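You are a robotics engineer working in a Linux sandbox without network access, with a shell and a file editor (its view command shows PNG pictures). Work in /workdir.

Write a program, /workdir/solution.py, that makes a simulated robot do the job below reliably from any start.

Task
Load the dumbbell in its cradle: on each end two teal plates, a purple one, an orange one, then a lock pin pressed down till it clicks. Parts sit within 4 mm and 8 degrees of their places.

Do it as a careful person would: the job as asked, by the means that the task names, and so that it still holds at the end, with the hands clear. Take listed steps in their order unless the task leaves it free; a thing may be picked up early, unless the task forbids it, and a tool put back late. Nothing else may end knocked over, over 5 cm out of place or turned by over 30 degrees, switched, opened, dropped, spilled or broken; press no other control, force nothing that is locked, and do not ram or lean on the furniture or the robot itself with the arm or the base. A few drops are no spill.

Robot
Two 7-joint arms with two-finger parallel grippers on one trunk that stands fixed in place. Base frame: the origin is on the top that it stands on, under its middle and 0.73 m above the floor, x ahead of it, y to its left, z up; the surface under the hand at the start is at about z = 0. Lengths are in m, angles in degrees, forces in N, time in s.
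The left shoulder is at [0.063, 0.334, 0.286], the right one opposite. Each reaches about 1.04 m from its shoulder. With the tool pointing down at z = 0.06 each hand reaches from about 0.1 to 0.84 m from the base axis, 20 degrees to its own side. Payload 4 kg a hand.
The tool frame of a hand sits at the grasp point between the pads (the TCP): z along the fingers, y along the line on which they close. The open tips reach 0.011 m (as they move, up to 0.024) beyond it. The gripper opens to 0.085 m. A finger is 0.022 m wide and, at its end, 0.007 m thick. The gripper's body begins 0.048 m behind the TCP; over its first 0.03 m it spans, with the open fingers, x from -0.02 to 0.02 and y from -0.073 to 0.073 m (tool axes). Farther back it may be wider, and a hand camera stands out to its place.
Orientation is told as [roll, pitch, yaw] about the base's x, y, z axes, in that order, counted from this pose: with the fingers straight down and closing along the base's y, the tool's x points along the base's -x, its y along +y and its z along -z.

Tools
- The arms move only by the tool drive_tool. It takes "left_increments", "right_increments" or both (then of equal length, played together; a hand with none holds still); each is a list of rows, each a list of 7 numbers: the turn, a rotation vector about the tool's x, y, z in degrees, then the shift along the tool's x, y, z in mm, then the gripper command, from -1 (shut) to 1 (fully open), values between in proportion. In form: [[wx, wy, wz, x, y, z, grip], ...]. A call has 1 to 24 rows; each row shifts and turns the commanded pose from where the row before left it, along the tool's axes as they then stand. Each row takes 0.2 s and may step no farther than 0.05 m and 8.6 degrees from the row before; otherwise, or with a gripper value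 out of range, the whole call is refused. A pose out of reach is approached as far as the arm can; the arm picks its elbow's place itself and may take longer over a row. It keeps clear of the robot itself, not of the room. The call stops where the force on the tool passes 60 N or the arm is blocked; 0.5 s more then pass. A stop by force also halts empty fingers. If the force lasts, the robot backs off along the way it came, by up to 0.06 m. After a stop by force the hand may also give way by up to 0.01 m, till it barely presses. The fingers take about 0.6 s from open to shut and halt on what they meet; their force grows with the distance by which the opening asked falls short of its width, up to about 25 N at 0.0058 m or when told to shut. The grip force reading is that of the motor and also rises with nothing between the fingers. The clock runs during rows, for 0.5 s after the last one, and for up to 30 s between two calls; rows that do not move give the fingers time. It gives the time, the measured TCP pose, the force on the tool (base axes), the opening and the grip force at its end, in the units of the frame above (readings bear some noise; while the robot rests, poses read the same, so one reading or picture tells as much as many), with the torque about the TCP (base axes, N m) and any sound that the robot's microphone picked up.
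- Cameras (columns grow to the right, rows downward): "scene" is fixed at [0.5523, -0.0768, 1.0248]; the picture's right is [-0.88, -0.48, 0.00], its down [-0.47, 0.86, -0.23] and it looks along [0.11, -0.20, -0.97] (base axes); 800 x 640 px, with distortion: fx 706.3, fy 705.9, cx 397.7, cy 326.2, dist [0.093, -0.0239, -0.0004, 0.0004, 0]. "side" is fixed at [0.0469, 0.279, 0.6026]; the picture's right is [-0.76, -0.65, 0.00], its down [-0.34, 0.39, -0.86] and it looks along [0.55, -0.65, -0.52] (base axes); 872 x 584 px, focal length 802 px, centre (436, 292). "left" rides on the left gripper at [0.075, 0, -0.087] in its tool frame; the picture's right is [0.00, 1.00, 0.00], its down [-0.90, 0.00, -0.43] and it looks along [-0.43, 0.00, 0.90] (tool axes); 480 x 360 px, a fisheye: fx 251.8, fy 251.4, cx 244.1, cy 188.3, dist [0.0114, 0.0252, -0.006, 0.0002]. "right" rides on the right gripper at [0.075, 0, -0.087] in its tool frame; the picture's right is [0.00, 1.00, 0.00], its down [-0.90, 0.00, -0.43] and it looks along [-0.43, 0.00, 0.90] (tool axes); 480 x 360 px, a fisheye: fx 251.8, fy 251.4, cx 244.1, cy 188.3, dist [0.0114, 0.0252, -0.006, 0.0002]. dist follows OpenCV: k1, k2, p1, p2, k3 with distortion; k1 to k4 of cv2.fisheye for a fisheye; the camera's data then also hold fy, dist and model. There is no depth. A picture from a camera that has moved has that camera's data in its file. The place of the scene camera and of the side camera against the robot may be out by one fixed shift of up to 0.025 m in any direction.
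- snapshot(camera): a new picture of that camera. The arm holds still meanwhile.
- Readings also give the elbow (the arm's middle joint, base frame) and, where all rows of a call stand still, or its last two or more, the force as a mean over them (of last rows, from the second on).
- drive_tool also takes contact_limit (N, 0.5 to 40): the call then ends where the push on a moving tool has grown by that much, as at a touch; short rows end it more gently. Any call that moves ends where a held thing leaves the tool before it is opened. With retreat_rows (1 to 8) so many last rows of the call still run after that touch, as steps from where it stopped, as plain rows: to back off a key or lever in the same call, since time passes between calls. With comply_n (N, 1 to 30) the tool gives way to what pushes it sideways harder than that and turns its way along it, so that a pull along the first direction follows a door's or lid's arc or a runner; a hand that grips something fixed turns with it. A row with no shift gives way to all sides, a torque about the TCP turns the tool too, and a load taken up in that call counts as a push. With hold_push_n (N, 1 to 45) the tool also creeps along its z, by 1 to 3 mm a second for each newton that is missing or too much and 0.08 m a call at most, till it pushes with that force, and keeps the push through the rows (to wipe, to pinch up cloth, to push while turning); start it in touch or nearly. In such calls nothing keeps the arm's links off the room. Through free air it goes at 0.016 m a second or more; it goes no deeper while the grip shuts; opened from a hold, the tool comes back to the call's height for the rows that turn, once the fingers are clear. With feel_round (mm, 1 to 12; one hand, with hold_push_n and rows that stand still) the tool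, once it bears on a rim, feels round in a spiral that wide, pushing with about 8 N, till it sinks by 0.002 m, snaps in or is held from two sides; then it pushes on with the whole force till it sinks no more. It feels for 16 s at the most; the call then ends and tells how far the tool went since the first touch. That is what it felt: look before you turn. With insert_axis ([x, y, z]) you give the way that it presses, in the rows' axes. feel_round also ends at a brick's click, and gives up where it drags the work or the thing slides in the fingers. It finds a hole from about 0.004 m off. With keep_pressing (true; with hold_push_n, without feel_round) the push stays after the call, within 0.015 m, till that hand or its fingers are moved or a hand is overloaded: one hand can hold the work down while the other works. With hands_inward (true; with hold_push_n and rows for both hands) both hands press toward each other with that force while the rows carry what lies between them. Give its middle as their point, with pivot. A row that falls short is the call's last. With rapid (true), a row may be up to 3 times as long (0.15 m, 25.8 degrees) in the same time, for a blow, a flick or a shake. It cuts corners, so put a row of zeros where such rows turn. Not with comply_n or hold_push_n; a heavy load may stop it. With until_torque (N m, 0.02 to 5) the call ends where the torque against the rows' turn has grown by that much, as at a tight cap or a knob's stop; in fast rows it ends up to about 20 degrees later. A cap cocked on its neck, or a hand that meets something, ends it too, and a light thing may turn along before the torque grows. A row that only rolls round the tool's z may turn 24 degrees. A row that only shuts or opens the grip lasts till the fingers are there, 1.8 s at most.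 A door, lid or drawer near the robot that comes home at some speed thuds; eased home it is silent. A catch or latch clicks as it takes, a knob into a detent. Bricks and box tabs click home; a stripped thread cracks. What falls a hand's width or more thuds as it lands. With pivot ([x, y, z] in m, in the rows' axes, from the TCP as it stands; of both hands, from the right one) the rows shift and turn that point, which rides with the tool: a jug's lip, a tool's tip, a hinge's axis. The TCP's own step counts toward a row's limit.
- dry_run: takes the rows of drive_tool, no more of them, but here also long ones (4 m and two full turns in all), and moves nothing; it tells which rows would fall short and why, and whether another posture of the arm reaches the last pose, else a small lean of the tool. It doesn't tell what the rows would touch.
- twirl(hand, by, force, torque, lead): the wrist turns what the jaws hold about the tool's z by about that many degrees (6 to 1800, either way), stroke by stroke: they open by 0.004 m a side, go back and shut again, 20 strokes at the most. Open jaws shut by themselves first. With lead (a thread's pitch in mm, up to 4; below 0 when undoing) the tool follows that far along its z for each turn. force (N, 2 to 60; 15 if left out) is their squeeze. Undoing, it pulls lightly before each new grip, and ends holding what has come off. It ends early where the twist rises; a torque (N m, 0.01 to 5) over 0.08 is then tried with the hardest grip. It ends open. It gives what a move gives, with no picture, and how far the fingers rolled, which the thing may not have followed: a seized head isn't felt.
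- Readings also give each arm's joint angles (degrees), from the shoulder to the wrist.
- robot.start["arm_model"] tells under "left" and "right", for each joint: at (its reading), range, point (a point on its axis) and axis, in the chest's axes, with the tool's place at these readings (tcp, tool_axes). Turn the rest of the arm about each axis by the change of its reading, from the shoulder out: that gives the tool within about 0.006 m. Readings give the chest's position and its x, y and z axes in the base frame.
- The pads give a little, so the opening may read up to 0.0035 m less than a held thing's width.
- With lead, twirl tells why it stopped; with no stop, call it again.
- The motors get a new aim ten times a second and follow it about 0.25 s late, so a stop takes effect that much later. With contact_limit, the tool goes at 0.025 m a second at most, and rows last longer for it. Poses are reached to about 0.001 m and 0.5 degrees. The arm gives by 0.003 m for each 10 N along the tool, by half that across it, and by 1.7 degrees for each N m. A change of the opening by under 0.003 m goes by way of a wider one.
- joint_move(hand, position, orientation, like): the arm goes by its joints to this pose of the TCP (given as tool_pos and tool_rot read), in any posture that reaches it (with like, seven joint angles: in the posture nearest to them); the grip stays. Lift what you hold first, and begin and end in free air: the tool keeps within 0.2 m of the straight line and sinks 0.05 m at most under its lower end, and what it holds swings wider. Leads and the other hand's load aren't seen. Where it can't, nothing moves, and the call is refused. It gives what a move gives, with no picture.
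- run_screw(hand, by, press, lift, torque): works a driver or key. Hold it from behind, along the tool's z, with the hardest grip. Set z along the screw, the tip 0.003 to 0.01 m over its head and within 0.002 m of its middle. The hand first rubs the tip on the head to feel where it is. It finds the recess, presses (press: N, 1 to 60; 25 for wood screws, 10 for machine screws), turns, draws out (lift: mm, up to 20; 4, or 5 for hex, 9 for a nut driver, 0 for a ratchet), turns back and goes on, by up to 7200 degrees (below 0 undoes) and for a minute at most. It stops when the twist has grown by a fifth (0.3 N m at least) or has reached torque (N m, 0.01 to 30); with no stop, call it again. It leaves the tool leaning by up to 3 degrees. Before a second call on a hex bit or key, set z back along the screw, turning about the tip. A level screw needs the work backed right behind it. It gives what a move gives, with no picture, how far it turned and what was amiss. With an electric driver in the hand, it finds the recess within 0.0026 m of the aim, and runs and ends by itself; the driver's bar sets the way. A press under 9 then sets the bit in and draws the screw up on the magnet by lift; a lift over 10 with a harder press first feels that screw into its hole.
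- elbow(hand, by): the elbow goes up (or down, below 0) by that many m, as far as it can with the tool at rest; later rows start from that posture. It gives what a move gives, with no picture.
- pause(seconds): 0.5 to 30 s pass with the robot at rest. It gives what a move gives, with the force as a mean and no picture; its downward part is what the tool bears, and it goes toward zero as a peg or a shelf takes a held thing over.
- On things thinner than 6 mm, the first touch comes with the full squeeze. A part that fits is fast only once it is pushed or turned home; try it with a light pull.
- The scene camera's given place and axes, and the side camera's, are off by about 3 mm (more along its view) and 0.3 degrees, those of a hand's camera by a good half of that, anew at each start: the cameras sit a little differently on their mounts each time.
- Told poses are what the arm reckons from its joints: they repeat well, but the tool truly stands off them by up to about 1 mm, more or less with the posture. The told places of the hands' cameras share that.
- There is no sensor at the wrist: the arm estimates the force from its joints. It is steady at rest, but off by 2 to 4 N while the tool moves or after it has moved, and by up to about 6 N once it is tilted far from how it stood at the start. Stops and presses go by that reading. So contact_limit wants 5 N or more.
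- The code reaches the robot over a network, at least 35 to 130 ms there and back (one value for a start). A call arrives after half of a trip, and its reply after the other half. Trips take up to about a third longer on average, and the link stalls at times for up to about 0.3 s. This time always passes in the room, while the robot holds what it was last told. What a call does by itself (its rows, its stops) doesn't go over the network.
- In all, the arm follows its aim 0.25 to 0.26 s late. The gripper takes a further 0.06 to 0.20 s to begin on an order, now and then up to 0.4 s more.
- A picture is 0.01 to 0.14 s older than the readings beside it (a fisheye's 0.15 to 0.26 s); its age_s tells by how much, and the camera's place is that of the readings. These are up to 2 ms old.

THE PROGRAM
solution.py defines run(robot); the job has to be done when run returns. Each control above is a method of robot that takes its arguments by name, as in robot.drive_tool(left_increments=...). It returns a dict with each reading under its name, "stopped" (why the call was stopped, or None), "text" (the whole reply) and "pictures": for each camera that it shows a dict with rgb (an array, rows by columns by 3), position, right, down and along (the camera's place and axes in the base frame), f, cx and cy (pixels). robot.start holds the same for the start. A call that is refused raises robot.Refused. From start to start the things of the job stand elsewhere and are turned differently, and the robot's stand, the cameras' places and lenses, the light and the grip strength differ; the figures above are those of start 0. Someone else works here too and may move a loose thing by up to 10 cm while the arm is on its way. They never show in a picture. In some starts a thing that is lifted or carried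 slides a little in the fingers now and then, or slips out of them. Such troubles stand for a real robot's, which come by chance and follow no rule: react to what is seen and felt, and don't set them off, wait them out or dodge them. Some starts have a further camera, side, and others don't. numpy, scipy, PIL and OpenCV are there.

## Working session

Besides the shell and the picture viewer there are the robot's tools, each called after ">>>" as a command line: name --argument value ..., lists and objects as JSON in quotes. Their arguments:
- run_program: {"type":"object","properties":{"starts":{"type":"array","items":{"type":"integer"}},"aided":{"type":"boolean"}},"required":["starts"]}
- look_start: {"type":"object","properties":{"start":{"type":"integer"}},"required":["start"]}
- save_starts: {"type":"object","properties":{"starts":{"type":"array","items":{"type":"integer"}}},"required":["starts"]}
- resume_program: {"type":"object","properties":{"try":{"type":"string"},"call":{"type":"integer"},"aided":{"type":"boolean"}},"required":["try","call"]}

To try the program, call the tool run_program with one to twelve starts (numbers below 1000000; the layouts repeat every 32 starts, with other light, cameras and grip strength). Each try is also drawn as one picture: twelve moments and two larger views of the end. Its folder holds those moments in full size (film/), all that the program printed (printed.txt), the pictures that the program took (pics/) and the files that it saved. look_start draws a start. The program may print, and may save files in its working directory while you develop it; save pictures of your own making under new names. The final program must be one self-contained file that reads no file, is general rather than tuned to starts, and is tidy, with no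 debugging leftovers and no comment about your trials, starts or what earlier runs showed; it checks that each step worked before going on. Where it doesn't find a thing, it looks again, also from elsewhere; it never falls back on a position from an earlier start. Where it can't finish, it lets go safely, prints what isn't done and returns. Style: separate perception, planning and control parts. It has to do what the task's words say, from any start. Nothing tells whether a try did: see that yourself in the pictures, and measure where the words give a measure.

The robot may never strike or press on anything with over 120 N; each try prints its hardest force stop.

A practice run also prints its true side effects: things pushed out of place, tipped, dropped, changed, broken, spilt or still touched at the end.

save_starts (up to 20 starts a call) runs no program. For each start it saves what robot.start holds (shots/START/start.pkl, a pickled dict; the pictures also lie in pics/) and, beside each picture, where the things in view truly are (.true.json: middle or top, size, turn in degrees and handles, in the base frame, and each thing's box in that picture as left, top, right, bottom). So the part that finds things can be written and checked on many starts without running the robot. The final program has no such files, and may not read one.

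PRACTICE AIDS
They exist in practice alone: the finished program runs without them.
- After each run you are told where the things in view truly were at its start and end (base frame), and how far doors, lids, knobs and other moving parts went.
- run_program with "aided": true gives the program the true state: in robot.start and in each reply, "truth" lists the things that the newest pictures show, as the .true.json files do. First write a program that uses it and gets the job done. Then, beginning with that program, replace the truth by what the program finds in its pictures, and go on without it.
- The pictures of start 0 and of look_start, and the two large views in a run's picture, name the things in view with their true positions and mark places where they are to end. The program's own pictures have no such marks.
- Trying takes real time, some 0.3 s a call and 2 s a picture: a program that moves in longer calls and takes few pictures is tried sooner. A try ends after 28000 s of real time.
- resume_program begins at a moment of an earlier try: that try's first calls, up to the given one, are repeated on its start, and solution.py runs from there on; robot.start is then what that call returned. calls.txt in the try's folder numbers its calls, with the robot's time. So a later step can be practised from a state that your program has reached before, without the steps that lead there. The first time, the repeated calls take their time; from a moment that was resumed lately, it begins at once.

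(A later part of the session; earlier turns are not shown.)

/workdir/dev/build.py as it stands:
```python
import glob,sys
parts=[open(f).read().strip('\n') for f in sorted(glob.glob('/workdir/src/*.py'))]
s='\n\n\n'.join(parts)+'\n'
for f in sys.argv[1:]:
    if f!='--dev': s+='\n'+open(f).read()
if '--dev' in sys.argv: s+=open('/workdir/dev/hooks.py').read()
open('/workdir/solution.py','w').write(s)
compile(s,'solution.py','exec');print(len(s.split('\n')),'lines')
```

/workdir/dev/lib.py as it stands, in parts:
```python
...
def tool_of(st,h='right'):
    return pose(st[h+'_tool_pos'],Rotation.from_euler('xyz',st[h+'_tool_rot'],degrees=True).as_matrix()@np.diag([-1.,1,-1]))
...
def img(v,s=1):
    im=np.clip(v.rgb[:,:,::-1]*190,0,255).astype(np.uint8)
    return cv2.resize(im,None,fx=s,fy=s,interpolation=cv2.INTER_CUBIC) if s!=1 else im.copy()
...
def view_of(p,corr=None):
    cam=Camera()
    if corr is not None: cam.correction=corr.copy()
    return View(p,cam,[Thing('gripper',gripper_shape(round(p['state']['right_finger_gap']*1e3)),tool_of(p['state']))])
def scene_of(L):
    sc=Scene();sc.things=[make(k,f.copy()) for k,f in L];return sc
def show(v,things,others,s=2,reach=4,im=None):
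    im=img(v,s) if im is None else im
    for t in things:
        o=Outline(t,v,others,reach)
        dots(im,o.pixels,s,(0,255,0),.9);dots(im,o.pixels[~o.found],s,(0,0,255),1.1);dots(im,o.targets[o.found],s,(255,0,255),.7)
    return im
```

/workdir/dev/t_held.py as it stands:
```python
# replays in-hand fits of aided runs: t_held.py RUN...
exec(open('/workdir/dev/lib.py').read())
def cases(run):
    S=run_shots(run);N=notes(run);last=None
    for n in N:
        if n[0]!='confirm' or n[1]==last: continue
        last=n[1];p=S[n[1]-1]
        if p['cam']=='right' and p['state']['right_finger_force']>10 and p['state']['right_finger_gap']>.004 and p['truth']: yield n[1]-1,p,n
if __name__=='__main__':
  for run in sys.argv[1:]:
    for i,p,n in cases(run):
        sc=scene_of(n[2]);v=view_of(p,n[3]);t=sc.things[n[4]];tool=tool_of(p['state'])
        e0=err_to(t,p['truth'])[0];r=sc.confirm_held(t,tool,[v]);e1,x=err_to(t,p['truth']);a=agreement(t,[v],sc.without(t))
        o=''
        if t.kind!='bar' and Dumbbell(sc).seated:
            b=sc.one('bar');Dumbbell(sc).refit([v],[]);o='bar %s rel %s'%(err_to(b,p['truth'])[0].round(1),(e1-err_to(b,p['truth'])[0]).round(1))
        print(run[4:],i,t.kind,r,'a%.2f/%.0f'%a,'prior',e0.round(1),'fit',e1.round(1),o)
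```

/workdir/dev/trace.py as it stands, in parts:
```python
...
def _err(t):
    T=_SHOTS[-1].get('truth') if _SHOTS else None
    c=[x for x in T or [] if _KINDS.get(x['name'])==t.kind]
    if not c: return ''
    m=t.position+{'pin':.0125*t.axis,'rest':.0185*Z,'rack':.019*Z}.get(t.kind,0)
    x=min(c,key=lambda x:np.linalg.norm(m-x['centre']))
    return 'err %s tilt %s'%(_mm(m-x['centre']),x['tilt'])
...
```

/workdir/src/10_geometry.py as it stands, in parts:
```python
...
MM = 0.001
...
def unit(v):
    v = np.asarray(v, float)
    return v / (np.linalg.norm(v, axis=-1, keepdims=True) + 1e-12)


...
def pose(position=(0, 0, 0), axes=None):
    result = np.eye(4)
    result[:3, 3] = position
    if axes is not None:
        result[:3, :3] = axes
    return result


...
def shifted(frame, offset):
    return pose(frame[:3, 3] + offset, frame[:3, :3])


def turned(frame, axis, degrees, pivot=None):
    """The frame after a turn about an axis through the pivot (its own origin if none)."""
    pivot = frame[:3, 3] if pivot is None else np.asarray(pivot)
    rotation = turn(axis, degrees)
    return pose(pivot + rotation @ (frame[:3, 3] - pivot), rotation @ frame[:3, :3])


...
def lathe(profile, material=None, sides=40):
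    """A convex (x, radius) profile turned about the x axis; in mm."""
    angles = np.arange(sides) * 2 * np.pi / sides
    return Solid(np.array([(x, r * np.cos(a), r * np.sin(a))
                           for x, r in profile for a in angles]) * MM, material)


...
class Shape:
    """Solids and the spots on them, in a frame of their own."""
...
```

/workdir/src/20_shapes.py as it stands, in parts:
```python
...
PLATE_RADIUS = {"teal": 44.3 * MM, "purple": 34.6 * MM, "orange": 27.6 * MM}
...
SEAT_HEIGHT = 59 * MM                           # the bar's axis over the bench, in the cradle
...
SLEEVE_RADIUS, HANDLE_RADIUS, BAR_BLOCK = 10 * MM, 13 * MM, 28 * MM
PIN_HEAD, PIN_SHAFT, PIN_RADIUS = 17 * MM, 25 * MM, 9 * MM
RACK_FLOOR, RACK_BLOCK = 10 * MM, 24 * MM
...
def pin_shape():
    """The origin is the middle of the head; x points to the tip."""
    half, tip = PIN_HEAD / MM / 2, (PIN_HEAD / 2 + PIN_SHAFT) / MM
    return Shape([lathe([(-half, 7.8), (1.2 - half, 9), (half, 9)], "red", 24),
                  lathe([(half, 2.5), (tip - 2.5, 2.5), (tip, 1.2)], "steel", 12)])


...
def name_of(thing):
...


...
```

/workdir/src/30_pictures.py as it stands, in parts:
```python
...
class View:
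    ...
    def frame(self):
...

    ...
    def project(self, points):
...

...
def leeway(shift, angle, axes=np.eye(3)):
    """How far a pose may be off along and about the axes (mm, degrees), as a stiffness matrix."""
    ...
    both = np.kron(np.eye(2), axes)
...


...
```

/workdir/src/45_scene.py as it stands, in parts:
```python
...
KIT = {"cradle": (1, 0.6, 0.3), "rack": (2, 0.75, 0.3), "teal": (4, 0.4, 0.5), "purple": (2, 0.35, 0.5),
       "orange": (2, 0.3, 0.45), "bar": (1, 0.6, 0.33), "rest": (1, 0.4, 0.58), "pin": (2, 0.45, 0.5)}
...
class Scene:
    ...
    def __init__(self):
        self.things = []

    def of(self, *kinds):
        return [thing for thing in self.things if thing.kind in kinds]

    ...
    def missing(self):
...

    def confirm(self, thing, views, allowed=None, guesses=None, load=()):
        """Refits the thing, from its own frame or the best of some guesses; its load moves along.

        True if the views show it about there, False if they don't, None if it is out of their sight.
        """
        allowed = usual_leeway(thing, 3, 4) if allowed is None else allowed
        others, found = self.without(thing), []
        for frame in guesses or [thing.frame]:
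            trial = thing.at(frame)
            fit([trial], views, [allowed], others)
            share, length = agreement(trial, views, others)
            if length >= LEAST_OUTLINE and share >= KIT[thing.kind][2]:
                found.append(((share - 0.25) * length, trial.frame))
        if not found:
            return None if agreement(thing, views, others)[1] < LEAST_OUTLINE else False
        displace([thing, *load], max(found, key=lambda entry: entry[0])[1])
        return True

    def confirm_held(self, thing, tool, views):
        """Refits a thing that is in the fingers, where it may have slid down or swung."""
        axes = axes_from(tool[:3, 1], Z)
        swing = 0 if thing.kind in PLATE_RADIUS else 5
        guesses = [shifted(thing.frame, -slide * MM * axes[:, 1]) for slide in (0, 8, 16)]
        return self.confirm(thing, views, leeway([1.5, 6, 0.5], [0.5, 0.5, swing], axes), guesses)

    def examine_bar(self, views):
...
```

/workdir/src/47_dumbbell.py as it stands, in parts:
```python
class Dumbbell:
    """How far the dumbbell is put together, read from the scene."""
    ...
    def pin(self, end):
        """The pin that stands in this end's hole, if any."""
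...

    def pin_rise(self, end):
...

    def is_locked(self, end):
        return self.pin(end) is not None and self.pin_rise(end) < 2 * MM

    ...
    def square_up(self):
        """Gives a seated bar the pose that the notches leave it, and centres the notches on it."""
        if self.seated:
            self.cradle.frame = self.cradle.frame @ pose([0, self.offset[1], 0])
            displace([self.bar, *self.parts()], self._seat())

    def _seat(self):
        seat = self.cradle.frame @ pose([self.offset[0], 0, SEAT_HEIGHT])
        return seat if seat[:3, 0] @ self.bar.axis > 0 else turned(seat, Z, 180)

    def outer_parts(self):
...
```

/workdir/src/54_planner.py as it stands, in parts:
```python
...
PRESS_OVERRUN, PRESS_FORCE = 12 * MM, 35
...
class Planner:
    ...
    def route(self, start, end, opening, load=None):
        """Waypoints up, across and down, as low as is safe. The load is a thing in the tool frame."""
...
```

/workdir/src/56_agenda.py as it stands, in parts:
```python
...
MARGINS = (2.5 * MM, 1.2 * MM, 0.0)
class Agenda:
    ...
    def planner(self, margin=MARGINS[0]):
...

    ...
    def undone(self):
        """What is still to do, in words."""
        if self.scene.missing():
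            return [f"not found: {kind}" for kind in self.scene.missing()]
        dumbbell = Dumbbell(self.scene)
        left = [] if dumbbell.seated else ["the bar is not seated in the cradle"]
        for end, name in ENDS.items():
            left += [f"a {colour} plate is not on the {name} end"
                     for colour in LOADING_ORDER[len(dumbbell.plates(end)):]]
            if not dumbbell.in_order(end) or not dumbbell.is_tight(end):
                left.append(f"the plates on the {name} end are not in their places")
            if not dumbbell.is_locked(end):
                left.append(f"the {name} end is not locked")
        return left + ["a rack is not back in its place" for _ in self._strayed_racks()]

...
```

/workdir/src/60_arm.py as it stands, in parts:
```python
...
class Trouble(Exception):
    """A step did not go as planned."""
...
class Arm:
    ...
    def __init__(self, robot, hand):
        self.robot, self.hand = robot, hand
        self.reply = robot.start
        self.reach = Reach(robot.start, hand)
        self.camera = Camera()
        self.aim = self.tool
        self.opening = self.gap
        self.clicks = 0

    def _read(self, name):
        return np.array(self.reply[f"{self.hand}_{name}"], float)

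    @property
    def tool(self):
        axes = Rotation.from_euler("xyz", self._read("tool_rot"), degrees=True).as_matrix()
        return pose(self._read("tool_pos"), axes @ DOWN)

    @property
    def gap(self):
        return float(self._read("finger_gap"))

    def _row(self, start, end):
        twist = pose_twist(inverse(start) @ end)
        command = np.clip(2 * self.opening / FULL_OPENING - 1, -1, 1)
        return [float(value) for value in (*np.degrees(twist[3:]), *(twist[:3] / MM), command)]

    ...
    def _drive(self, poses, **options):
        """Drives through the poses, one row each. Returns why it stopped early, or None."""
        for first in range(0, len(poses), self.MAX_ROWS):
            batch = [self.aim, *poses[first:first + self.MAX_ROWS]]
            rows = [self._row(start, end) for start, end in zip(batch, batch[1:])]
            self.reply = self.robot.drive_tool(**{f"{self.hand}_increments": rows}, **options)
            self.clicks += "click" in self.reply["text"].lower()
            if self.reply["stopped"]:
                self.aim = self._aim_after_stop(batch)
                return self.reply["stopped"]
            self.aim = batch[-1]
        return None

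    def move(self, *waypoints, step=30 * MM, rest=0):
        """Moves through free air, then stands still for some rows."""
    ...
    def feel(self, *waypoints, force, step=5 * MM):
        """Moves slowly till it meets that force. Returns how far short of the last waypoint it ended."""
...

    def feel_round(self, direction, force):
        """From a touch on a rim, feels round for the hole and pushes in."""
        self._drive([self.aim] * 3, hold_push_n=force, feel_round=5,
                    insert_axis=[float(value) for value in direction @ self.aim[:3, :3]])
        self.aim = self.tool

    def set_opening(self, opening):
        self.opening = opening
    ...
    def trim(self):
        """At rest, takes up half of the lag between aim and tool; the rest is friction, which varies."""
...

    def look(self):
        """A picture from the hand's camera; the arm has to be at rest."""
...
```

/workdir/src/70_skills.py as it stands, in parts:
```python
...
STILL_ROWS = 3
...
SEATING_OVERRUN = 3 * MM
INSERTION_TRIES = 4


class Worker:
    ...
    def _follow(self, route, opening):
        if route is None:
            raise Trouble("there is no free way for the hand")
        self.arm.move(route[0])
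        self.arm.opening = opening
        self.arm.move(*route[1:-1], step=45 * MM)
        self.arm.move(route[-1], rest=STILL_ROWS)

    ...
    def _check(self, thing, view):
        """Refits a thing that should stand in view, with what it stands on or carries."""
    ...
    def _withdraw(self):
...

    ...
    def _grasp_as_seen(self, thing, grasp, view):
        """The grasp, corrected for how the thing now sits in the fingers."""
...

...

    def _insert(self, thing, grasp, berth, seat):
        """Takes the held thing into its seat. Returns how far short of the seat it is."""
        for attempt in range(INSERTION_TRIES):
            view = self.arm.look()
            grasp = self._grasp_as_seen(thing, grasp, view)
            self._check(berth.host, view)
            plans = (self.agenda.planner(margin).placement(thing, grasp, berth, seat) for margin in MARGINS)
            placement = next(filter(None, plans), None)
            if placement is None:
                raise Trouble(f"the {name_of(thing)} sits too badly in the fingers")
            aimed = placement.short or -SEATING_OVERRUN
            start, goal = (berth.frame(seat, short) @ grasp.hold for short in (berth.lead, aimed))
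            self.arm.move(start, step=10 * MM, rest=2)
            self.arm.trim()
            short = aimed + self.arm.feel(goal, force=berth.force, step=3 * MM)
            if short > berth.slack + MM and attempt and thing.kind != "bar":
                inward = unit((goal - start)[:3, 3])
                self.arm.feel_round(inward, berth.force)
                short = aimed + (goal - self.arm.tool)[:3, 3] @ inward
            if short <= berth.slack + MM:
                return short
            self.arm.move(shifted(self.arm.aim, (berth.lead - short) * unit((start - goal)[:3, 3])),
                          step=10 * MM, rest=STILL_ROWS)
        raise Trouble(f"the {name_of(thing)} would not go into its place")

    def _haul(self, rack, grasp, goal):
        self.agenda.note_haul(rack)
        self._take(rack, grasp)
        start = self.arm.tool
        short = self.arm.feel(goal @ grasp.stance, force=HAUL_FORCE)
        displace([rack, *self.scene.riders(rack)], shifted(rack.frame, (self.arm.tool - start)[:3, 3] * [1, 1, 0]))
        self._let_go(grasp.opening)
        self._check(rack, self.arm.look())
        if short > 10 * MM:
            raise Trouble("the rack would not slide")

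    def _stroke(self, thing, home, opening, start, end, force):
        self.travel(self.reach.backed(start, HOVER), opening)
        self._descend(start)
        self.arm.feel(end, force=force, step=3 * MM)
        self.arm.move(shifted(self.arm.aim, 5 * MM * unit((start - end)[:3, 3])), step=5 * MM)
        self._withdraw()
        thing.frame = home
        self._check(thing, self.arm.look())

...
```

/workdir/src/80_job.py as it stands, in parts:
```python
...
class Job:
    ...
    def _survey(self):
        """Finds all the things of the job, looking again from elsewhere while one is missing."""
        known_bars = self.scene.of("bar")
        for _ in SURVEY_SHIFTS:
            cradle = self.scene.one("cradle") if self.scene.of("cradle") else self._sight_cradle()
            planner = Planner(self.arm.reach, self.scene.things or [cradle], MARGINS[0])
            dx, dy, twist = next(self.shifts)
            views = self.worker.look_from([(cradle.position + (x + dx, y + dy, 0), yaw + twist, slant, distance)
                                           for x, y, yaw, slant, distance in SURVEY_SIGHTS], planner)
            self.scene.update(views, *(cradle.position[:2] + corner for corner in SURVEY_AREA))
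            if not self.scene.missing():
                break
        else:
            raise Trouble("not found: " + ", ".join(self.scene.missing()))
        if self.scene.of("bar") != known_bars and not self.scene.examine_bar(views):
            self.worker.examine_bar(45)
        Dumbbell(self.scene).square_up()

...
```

```bash
cd /workdir && export OMP_NUM_THREADS=1 OPENBLAS_NUM_THREADS=1; cat > /tmp/ed.py <<'E'
def rep(f,a,b):
    p='/workdir/src/'+f;s=open(p).read()
    assert s.count(a)==1,(f,a,s.count(a))
    open(p,'w').write(s.replace(a,b))
E
cp /tmp/ed.py dev/ed.py; python3 - <<'E'
exec(open('/workdir/dev/ed.py').read())
rep('20_shapes.py','''    return Shape([lathe([(-half, 7.8), (1.2 - half, 9), (half, 9)], "red", 24),
                  lathe([(half, 2.5), (tip - 2.5, 2.5), (tip, 1.2)], "steel", 12)])''',
'''    return Shape([lathe([(-half, 7.4), (1.4 - half, 8.9), (half - 0.7, 8.9), (half, 8.2)], "red", 24),
                  lathe([(half, 2.3), (tip - 2.5, 2.3), (tip, 1.2)], "steel", 12)])''')
rep('45_scene.py','''        swing = 0 if thing.kind in PLATE_RADIUS else 5
        guesses = [shifted(thing.frame, -slide * MM * axes[:, 1]) for slide in (0, 8, 16)]
        return self.confirm(thing, views, leeway([1.5, 6, 0.5], [0.5, 0.5, swing], axes), guesses)''',
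'''        swing = 0 if thing.kind in PLATE_RADIUS else 5
        sideways = 0.5 if thing.kind == "pin" else 1.5          # a pin is too small to show its distance
        guesses = [shifted(thing.frame, -slide * MM * axes[:, 1]) for slide in (0, 8, 16)]
        return self.confirm(thing, views, leeway([sideways, 6, 0.5], [0.5, 0.5, swing], axes), guesses)''')
rep('45_scene.py','''        self.things = []

    def of''','''        self.things = []
        self.clicked = []               # the pins that were pressed home

    def of''')
rep('47_dumbbell.py','''        return self.pin(end) is not None and self.pin_rise(end) < 2 * MM''','''        return self.pin(end) in self.scene.clicked and self.pin_rise(end) < 2.5 * MM''')
rep('47_dumbbell.py','''            self.cradle.frame = self.cradle.frame @ pose([0, self.offset[1], 0])
''','''            self.cradle.frame = self.cradle.frame @ pose([0, self.offset[1], 0])
            if self.bar.axis @ self.cradle.axis < 0:
                self.bar.frame = turned(self.bar.frame, Z, 180)
''')
rep('47_dumbbell.py','''        seat = self.cradle.frame @ pose([self.offset[0], 0, SEAT_HEIGHT])
        return seat if seat[:3, 0] @ self.bar.axis > 0 else turned(seat, Z, 180)
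''','''        seat = self.cradle.frame @ pose([self.offset[0], 0, SEAT_HEIGHT])
        return seat if seat[:3, 0] @ self.bar.axis > 0 else turned(seat, Z, 180)
''')
rep('60_arm.py','''        self.clicks = 0
''','')
rep('60_arm.py','''            self.clicks += "click" in self.reply["text"].lower()
''','')
rep('60_arm.py','''    def _row(self, start, end):''','''    @property
    def heard_click(self):
        return any(sound in str(self.reply.get("heard")) for sound in ("snap", "click"))

    def _row(self, start, end):''')
rep('60_arm.py','''    def feel_round(self, direction, force):
        """From a touch on a rim, feels round for the hole and pushes in."""
        self._drive([self.aim] * 3, hold_push_n=force, feel_round=5,
                    insert_axis=[float(value) for value in direction @ self.aim[:3, :3]])
        self.aim = self.tool

''','')
rep('70_skills.py','''INSERTION_TRIES = 4
''','''EMPTY_STEP, LOADED_STEP = 45 * MM, 22 * MM
# Where a way in is tried, one try after the other: how far (mm) beside the seat, in two directions.
NUDGES = ((0, 0), (1.8, 0), (-1.8, 0), (0, 1.5), (0, -1.5), (3.5, 0), (-3.5, 0))
''')
rep('70_skills.py','''        self.arm.move(route[0])
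        self.arm.opening = opening
        self.arm.move(*route[1:-1], step=45 * MM)
''','''        self.arm.move(route[0])
        self.arm.opening = opening
        self.arm.move(*route[1:-1], step=LOADED_STEP if self.taken else EMPTY_STEP)
''')
s=open('/workdir/src/70_skills.py').read()
a=s.index('    def _insert(self');b=s.index('    def _haul(self')
s=s[:a]+'''    def _insert(self, thing, grasp, berth, seat):
        """Takes the held thing into its seat. Returns how far short of the seat it is."""
        for first, second in NUDGES:
            view = self.arm.look()
            seen = self._grasp_as_seen(thing, grasp, view)
            self._check(berth.host, view)
            plans = (self.agenda.planner(margin).placement(thing, seen, berth, seat) for margin in MARGINS)
            placement = next(filter(None, plans), None)
            if placement is None:
                raise Trouble(f"the {name_of(thing)} sits too badly in the fingers")
            aimed = placement.short or -SEATING_OVERRUN
            nudged = shifted(seat, (first * np.cross(berth.inward, Y) + second * Y) * MM)
            start, goal = (berth.frame(nudged, short) @ seen.hold for short in (berth.lead, aimed))
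            self.arm.move(start, step=10 * MM, rest=2)
            self.arm.trim()
            short = aimed + self.arm.feel(goal, force=berth.force, step=3 * MM)
            if self.arm.gap < grasp.width / 2:
                raise Trouble(f"the {name_of(thing)} slipped out of the fingers")
            if short <= berth.slack + MM:
                return short
            self.arm.move(start, step=10 * MM, rest=STILL_ROWS)
        raise Trouble(f"the {name_of(thing)} would not go into its place")

'''+s[b:]
open('/workdir/src/70_skills.py','w').write(s)
rep('70_skills.py','''        self.arm.feel(end, force=force, step=3 * MM)
        self.arm.move(shifted(self.arm.aim, 5 * MM * unit((start - end)[:3, 3])), step=5 * MM)
        self._withdraw()
        thing.frame = home
''','''        short = self.arm.feel(end, force=force, step=3 * MM)
        clicked = self.arm.heard_click or short < PRESS_OVERRUN + 1.5 * MM
        self.arm.move(shifted(self.arm.aim, 5 * MM * unit((start - end)[:3, 3])), step=5 * MM)
        self._withdraw()
        if thing.kind == "pin":
            if not clicked:
                raise Trouble("the pin did not click home")
            self.scene.clicked.append(thing)
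        thing.frame = home
''')
rep('80_job.py','''            if not self.scene.missing():
                break
        else:
            raise''','''            if not self.scene.missing():
                break
        if not (self.scene.of("cradle") and self.scene.of("bar")):
            raise''')
rep('56_agenda.py','''        if self.scene.missing():
            return [f"not found: {kind}" for kind in self.scene.missing()]
        dumbbell = Dumbbell(self.scene)
''','''        if not (self.scene.of("cradle") and self.scene.of("bar")):
            return ["the bar or its cradle was not found, so nothing could be checked"]
        dumbbell = Dumbbell(self.scene)
''')
rep('56_agenda.py','''f"a {colour} plate is not on the {name} end"''','''f"the {name} end lacks its {colour} plate"''')
E
python3 dev/t_held.py 012_start22 012_start11 012_start0 2>&1 | grep pin; python3 dev/t_pin.py; python3 dev/build.py --dev
```

```text
start22 50 pin True a1.00/32 prior [-0.8  0.9 -0.5] fit [-0.8  0.3 -0.7] bar [-0.2 -0.7  0. ] rel [-0.6  1.  -0.7]
start22 51 pin True a0.98/39 prior [-2.7  0.5 -3. ] fit [-2.7  0.2 -2.9] bar [-0.2 -0.7  0. ] rel [-2.5  0.9 -2.9]
start11 8 pin True a0.89/37 prior [-0.3 -0.4  0.3] fit [-0.  -0.7 -0. ] 
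start11 49 pin True a0.99/33 prior [-0.1 -0.6 -0.4] fit [-0.3 -0.9  0. ] bar [ 0.  -0.7  0. ] rel [-0.3 -0.2  0. ]
start11 53 pin True a0.95/29 prior [ 0.5 -0.3 -1. ] fit [ 0.2 -0.7  0.6] bar [-0.1 -0.7  0. ] rel [0.3 0.  0.6]
start11 54 pin True a1.00/38 prior [-1.7 -1.1 -1.4] fit [-1.4 -1.4 -1.2] bar [-0.1 -0.7  0. ] rel [-1.3 -0.7 -1.2]
start0 8 pin True a0.88/48 prior [ 1.  -0.3  0.1] fit [ 0.8 -1.   0.8] 
start0 11 pin True a0.65/43 prior [-0.1  0.3 -1.4] fit [ 0.1  0.4 -0.4] 
start0 52 pin False a0.42/42 prior [ 0.2 -1.3 -0.2] fit [ 0.2 -1.3 -0.2] bar [-0.3 -0.3  0. ] rel [ 0.5 -0.9 -0.2]
start0 55 pin True a1.00/27 prior [ 0.7 -0.3  0. ] fit [ 0.5 -0.4 -0.2] bar [ 0.1 -0.3 -0. ] rel [ 0.4 -0.1 -0.2]
start0 59 pin True a0.61/33 prior [0.  1.  0.9] fit [-0.1  1.1 -1. ] bar [ 0.2 -0.3 -0. ] rel [-0.3  1.3 -1. ]
start0 62 pin True a0.97/32 prior [ 0.6 -0.3  0.3] fit [ 0.1 -0.3 -0.2] bar [ 0.3 -0.3 -0. ] rel [-0.1  0.  -0.2]
start0 63 pin True a0.97/25 prior [-1.  -0.4 -2. ] fit [-0.7 -0.5 -1.8] bar [ 0.1 -0.4 -0. ] rel [-0.8 -0.  -1.8]
(False, 'low') 23 -0.07 +- 0.25
(False, 'shaft') 7 -0.01 +- 0.77
(False, 'side') 23 -0.04 +- 0.17
(False, 'tip') 7 -0.69 +- 0.96
(False, 'top') 6 -0.30 +- 0.37
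(True, 'low') 10 -0.06 +- 0.17
(True, 'shaft') 9 -0.16 +- 0.81
(True, 'side') 10 -0.03 +- 0.10
(True, 'tip') 5 0.04 +- 0.40
2198 lines
```

```bash
cd /workdir && export OMP_NUM_THREADS=1 OPENBLAS_NUM_THREADS=1; cat > dev/v9.py <<'E'
# v9.py run:shot ... zoomed in-hand thing after the fit
import sys;A=sys.argv[1:];sys.argv=sys.argv[:1]
exec(open('/workdir/dev/t_held.py').read())
ims=[]
for a in A:
    run,i=a.split(':')
    for j,p,n in cases(run):
        if j!=int(i): continue
        sc=scene_of(n[2]);v=view_of(p,n[3]);t=sc.things[n[4]];sc.confirm_held(t,tool_of(p['state']),[v])
        s=5;raw=img(v,s);raw=(255*(raw/255.)**.7).astype(np.uint8);im=show(v,[t],sc.things,s,3,raw);c=v.project(t.position)
        x0=int((c[0]-40)*s);y0=int((c[1]-65)*s)
        ims.append(im[y0:y0+115*s,x0:x0+80*s])
cv2.imwrite('/workdir/v/a.png',np.hstack(ims))
E
python3 dev/v9.py 012_start0:8 012_start0:11 012_start0:52 012_start0:59; grep -E "STEP Transfer pin" runs/012_start0/log.txt
```

```text
STEP Transfer pin [617.4, -395.9, 21.4] -> bench y162 l1|y180 l0 short 0 cost 3.0 cpu 19
STEP Transfer pin [457.8, -404.7, 20.8] -> bench y169 l2|y45 l15 short 2 cost 2.5 cpu 21
STEP Transfer pin [738.8, -395.8, 9.0] -> rack y270 l30|y272 l60 short 13 cost 0.0 cpu 29
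STEP Transfer pin [454.0, -221.6, 46.5] -> bar y257 l0|y180 l0 short 0 cost 0.5 cpu 30
STEP Transfer pin [344.1, -396.6, 9.0] -> rack y224 l40|y296 l50 short 11 cost 0.0 cpu 31
STEP Transfer pin [630.5, -202.9, 46.5] -> bar y266 l0|y180 l0 short 0 cost 0.5 cpu 32
```

View /workdir/v/a.png

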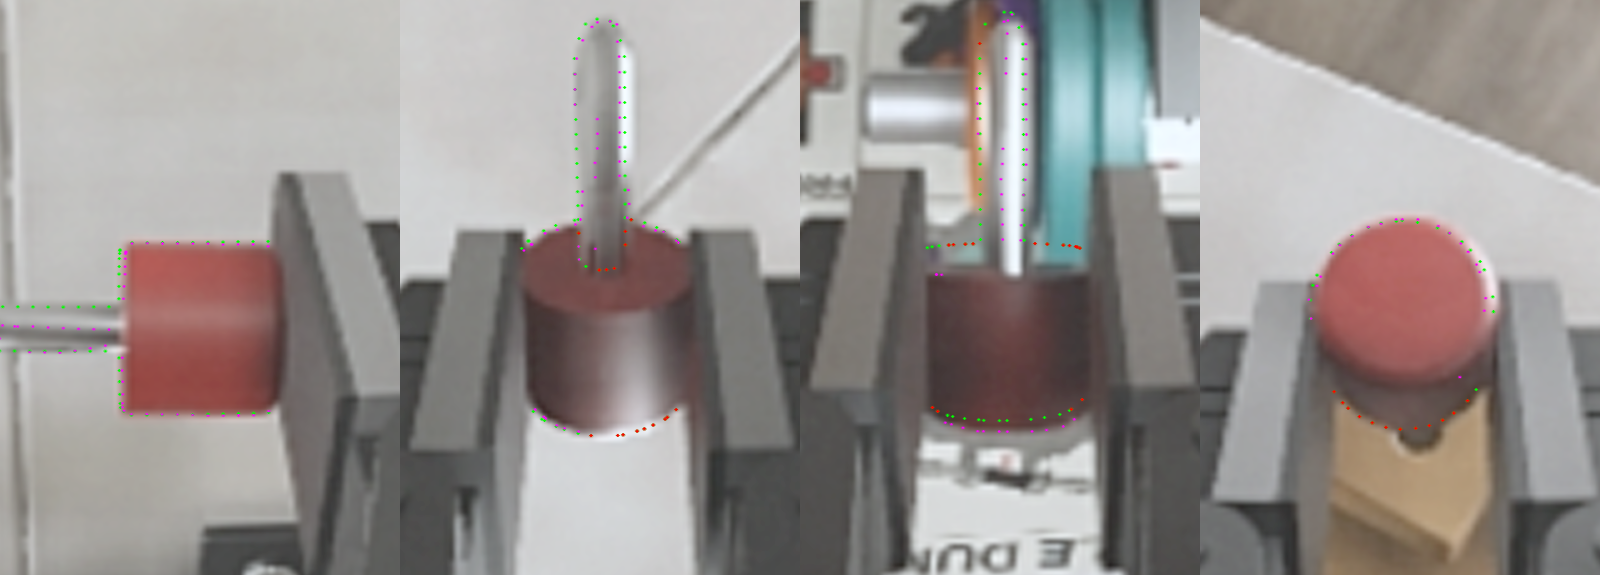

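```bash
cd /workdir && export OMP_NUM_THREADS=1 OPENBLAS_NUM_THREADS=1; python3 - <<'E'
exec(open('/workdir/dev/ed.py').read())
rep('20_shapes.py','17 * MM, 25 * MM, 9 * MM','16 * MM, 26 * MM, 9 * MM')
rep('20_shapes.py','(half - 0.7, 8.9), (half, 8.2)]','(half, 8.9)]')
E
sed -i "s/'pin':.0125\*t.axis/'pin':.013*t.axis/" dev/lib.py dev/trace.py
python3 dev/t_held.py 012_start22 012_start11 012_start0 2>&1 | grep pin; python3 dev/t_pin.py; python3 dev/build.py --dev
```

```text
start22 50 pin True a1.00/35 prior [-0.8  0.9 -1. ] fit [-0.9  0.3 -0.9] bar [-0.2 -0.7  0. ] rel [-0.6  1.  -0.9]
start22 51 pin True a0.96/30 prior [-2.7  0.4 -3.5] fit [-2.5  0.2 -2.9] bar [-0.2 -0.7  0. ] rel [-2.3  0.9 -2.9]
start11 8 pin True a0.91/34 prior [-0.3 -0.4 -0.2] fit [-0.1 -0.7 -0.3] 
start11 49 pin True a0.93/33 prior [-0.1 -0.6 -0.9] fit [-0.3 -0.9 -0.1] bar [ 0.  -0.7  0. ] rel [-0.3 -0.2 -0.1]
start11 53 pin True a0.95/31 prior [ 0.5 -0.3 -1.5] fit [ 0.4 -0.7  0.5] bar [-0.1 -0.7  0. ] rel [ 0.4 -0.   0.5]
start11 54 pin True a1.00/38 prior [-1.7 -1.1 -1.9] fit [-1.4 -1.4 -1.3] bar [-0.1 -0.7  0. ] rel [-1.3 -0.7 -1.3]
start0 8 pin True a0.87/49 prior [1.  0.2 0.1] fit [ 0.8 -0.3  0.8] 
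start0 11 pin True a0.64/42 prior [-0.4 -0.1 -1.4] fit [-0.2 -0.1  0.1] 
start0 52 pin True a0.60/39 prior [ 0.2 -1.3 -0.7] fit [ 0.3 -2.   1.3] bar [-0.3 -0.3  0. ] rel [ 0.7 -1.6  1.3]
start0 55 pin True a0.99/29 prior [ 0.7 -0.3 -0.5] fit [ 0.6 -0.4 -0.4] bar [ 0.1 -0.3 -0. ] rel [ 0.5 -0.1 -0.4]
start0 59 pin True a0.60/35 prior [0.  1.  0.4] fit [-0.1  1.  -1.1] bar [ 0.2 -0.3 -0. ] rel [-0.3  1.3 -1.1]
start0 62 pin True a0.96/32 prior [ 0.6 -0.3 -0.2] fit [ 0.5 -0.3  0. ] bar [ 0.3 -0.3 -0. ] rel [0.3 0.  0. ]
start0 63 pin True a0.96/29 prior [-1.  -0.5 -2.5] fit [-0.6 -0.4 -1.9] bar [ 0.1 -0.4 -0. ] rel [-0.6 -0.  -1.9]
(False, 'low') 23 -0.01 +- 0.14
(False, 'shaft') 7 -0.23 +- 0.44
(False, 'side') 23 -0.05 +- 0.17
(False, 'tip') 8 -0.59 +- 0.74
(False, 'top') 6 -0.05 +- 0.19
(True, 'low') 10 0.04 +- 0.16
(True, 'shaft') 9 -0.01 +- 0.72
(True, 'side') 10 0.01 +- 0.10
(True, 'tip') 5 -0.02 +- 0.32
2198 lines
```

```bash
cd /workdir && export OMP_NUM_THREADS=1 OPENBLAS_NUM_THREADS=1; python3 - <<'E'
exec(open('/workdir/dev/ed.py').read())
rep('45_scene.py','def confirm(self, thing, views, allowed=None, guesses=None, load=()):','def confirm(self, thing, views, allowed=None, guesses=None, load=(), lenience=0.0):')
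rep('45_scene.py','share >= KIT[thing.kind][2]:','share >= KIT[thing.kind][2] - lenience:')
rep('45_scene.py','[0.5, 0.5, swing], axes), guesses)','[0.5, 0.5, swing], axes), guesses, lenience=0.15)')
E
python3 dev/build.py --dev
```

```text
2198 lines
```

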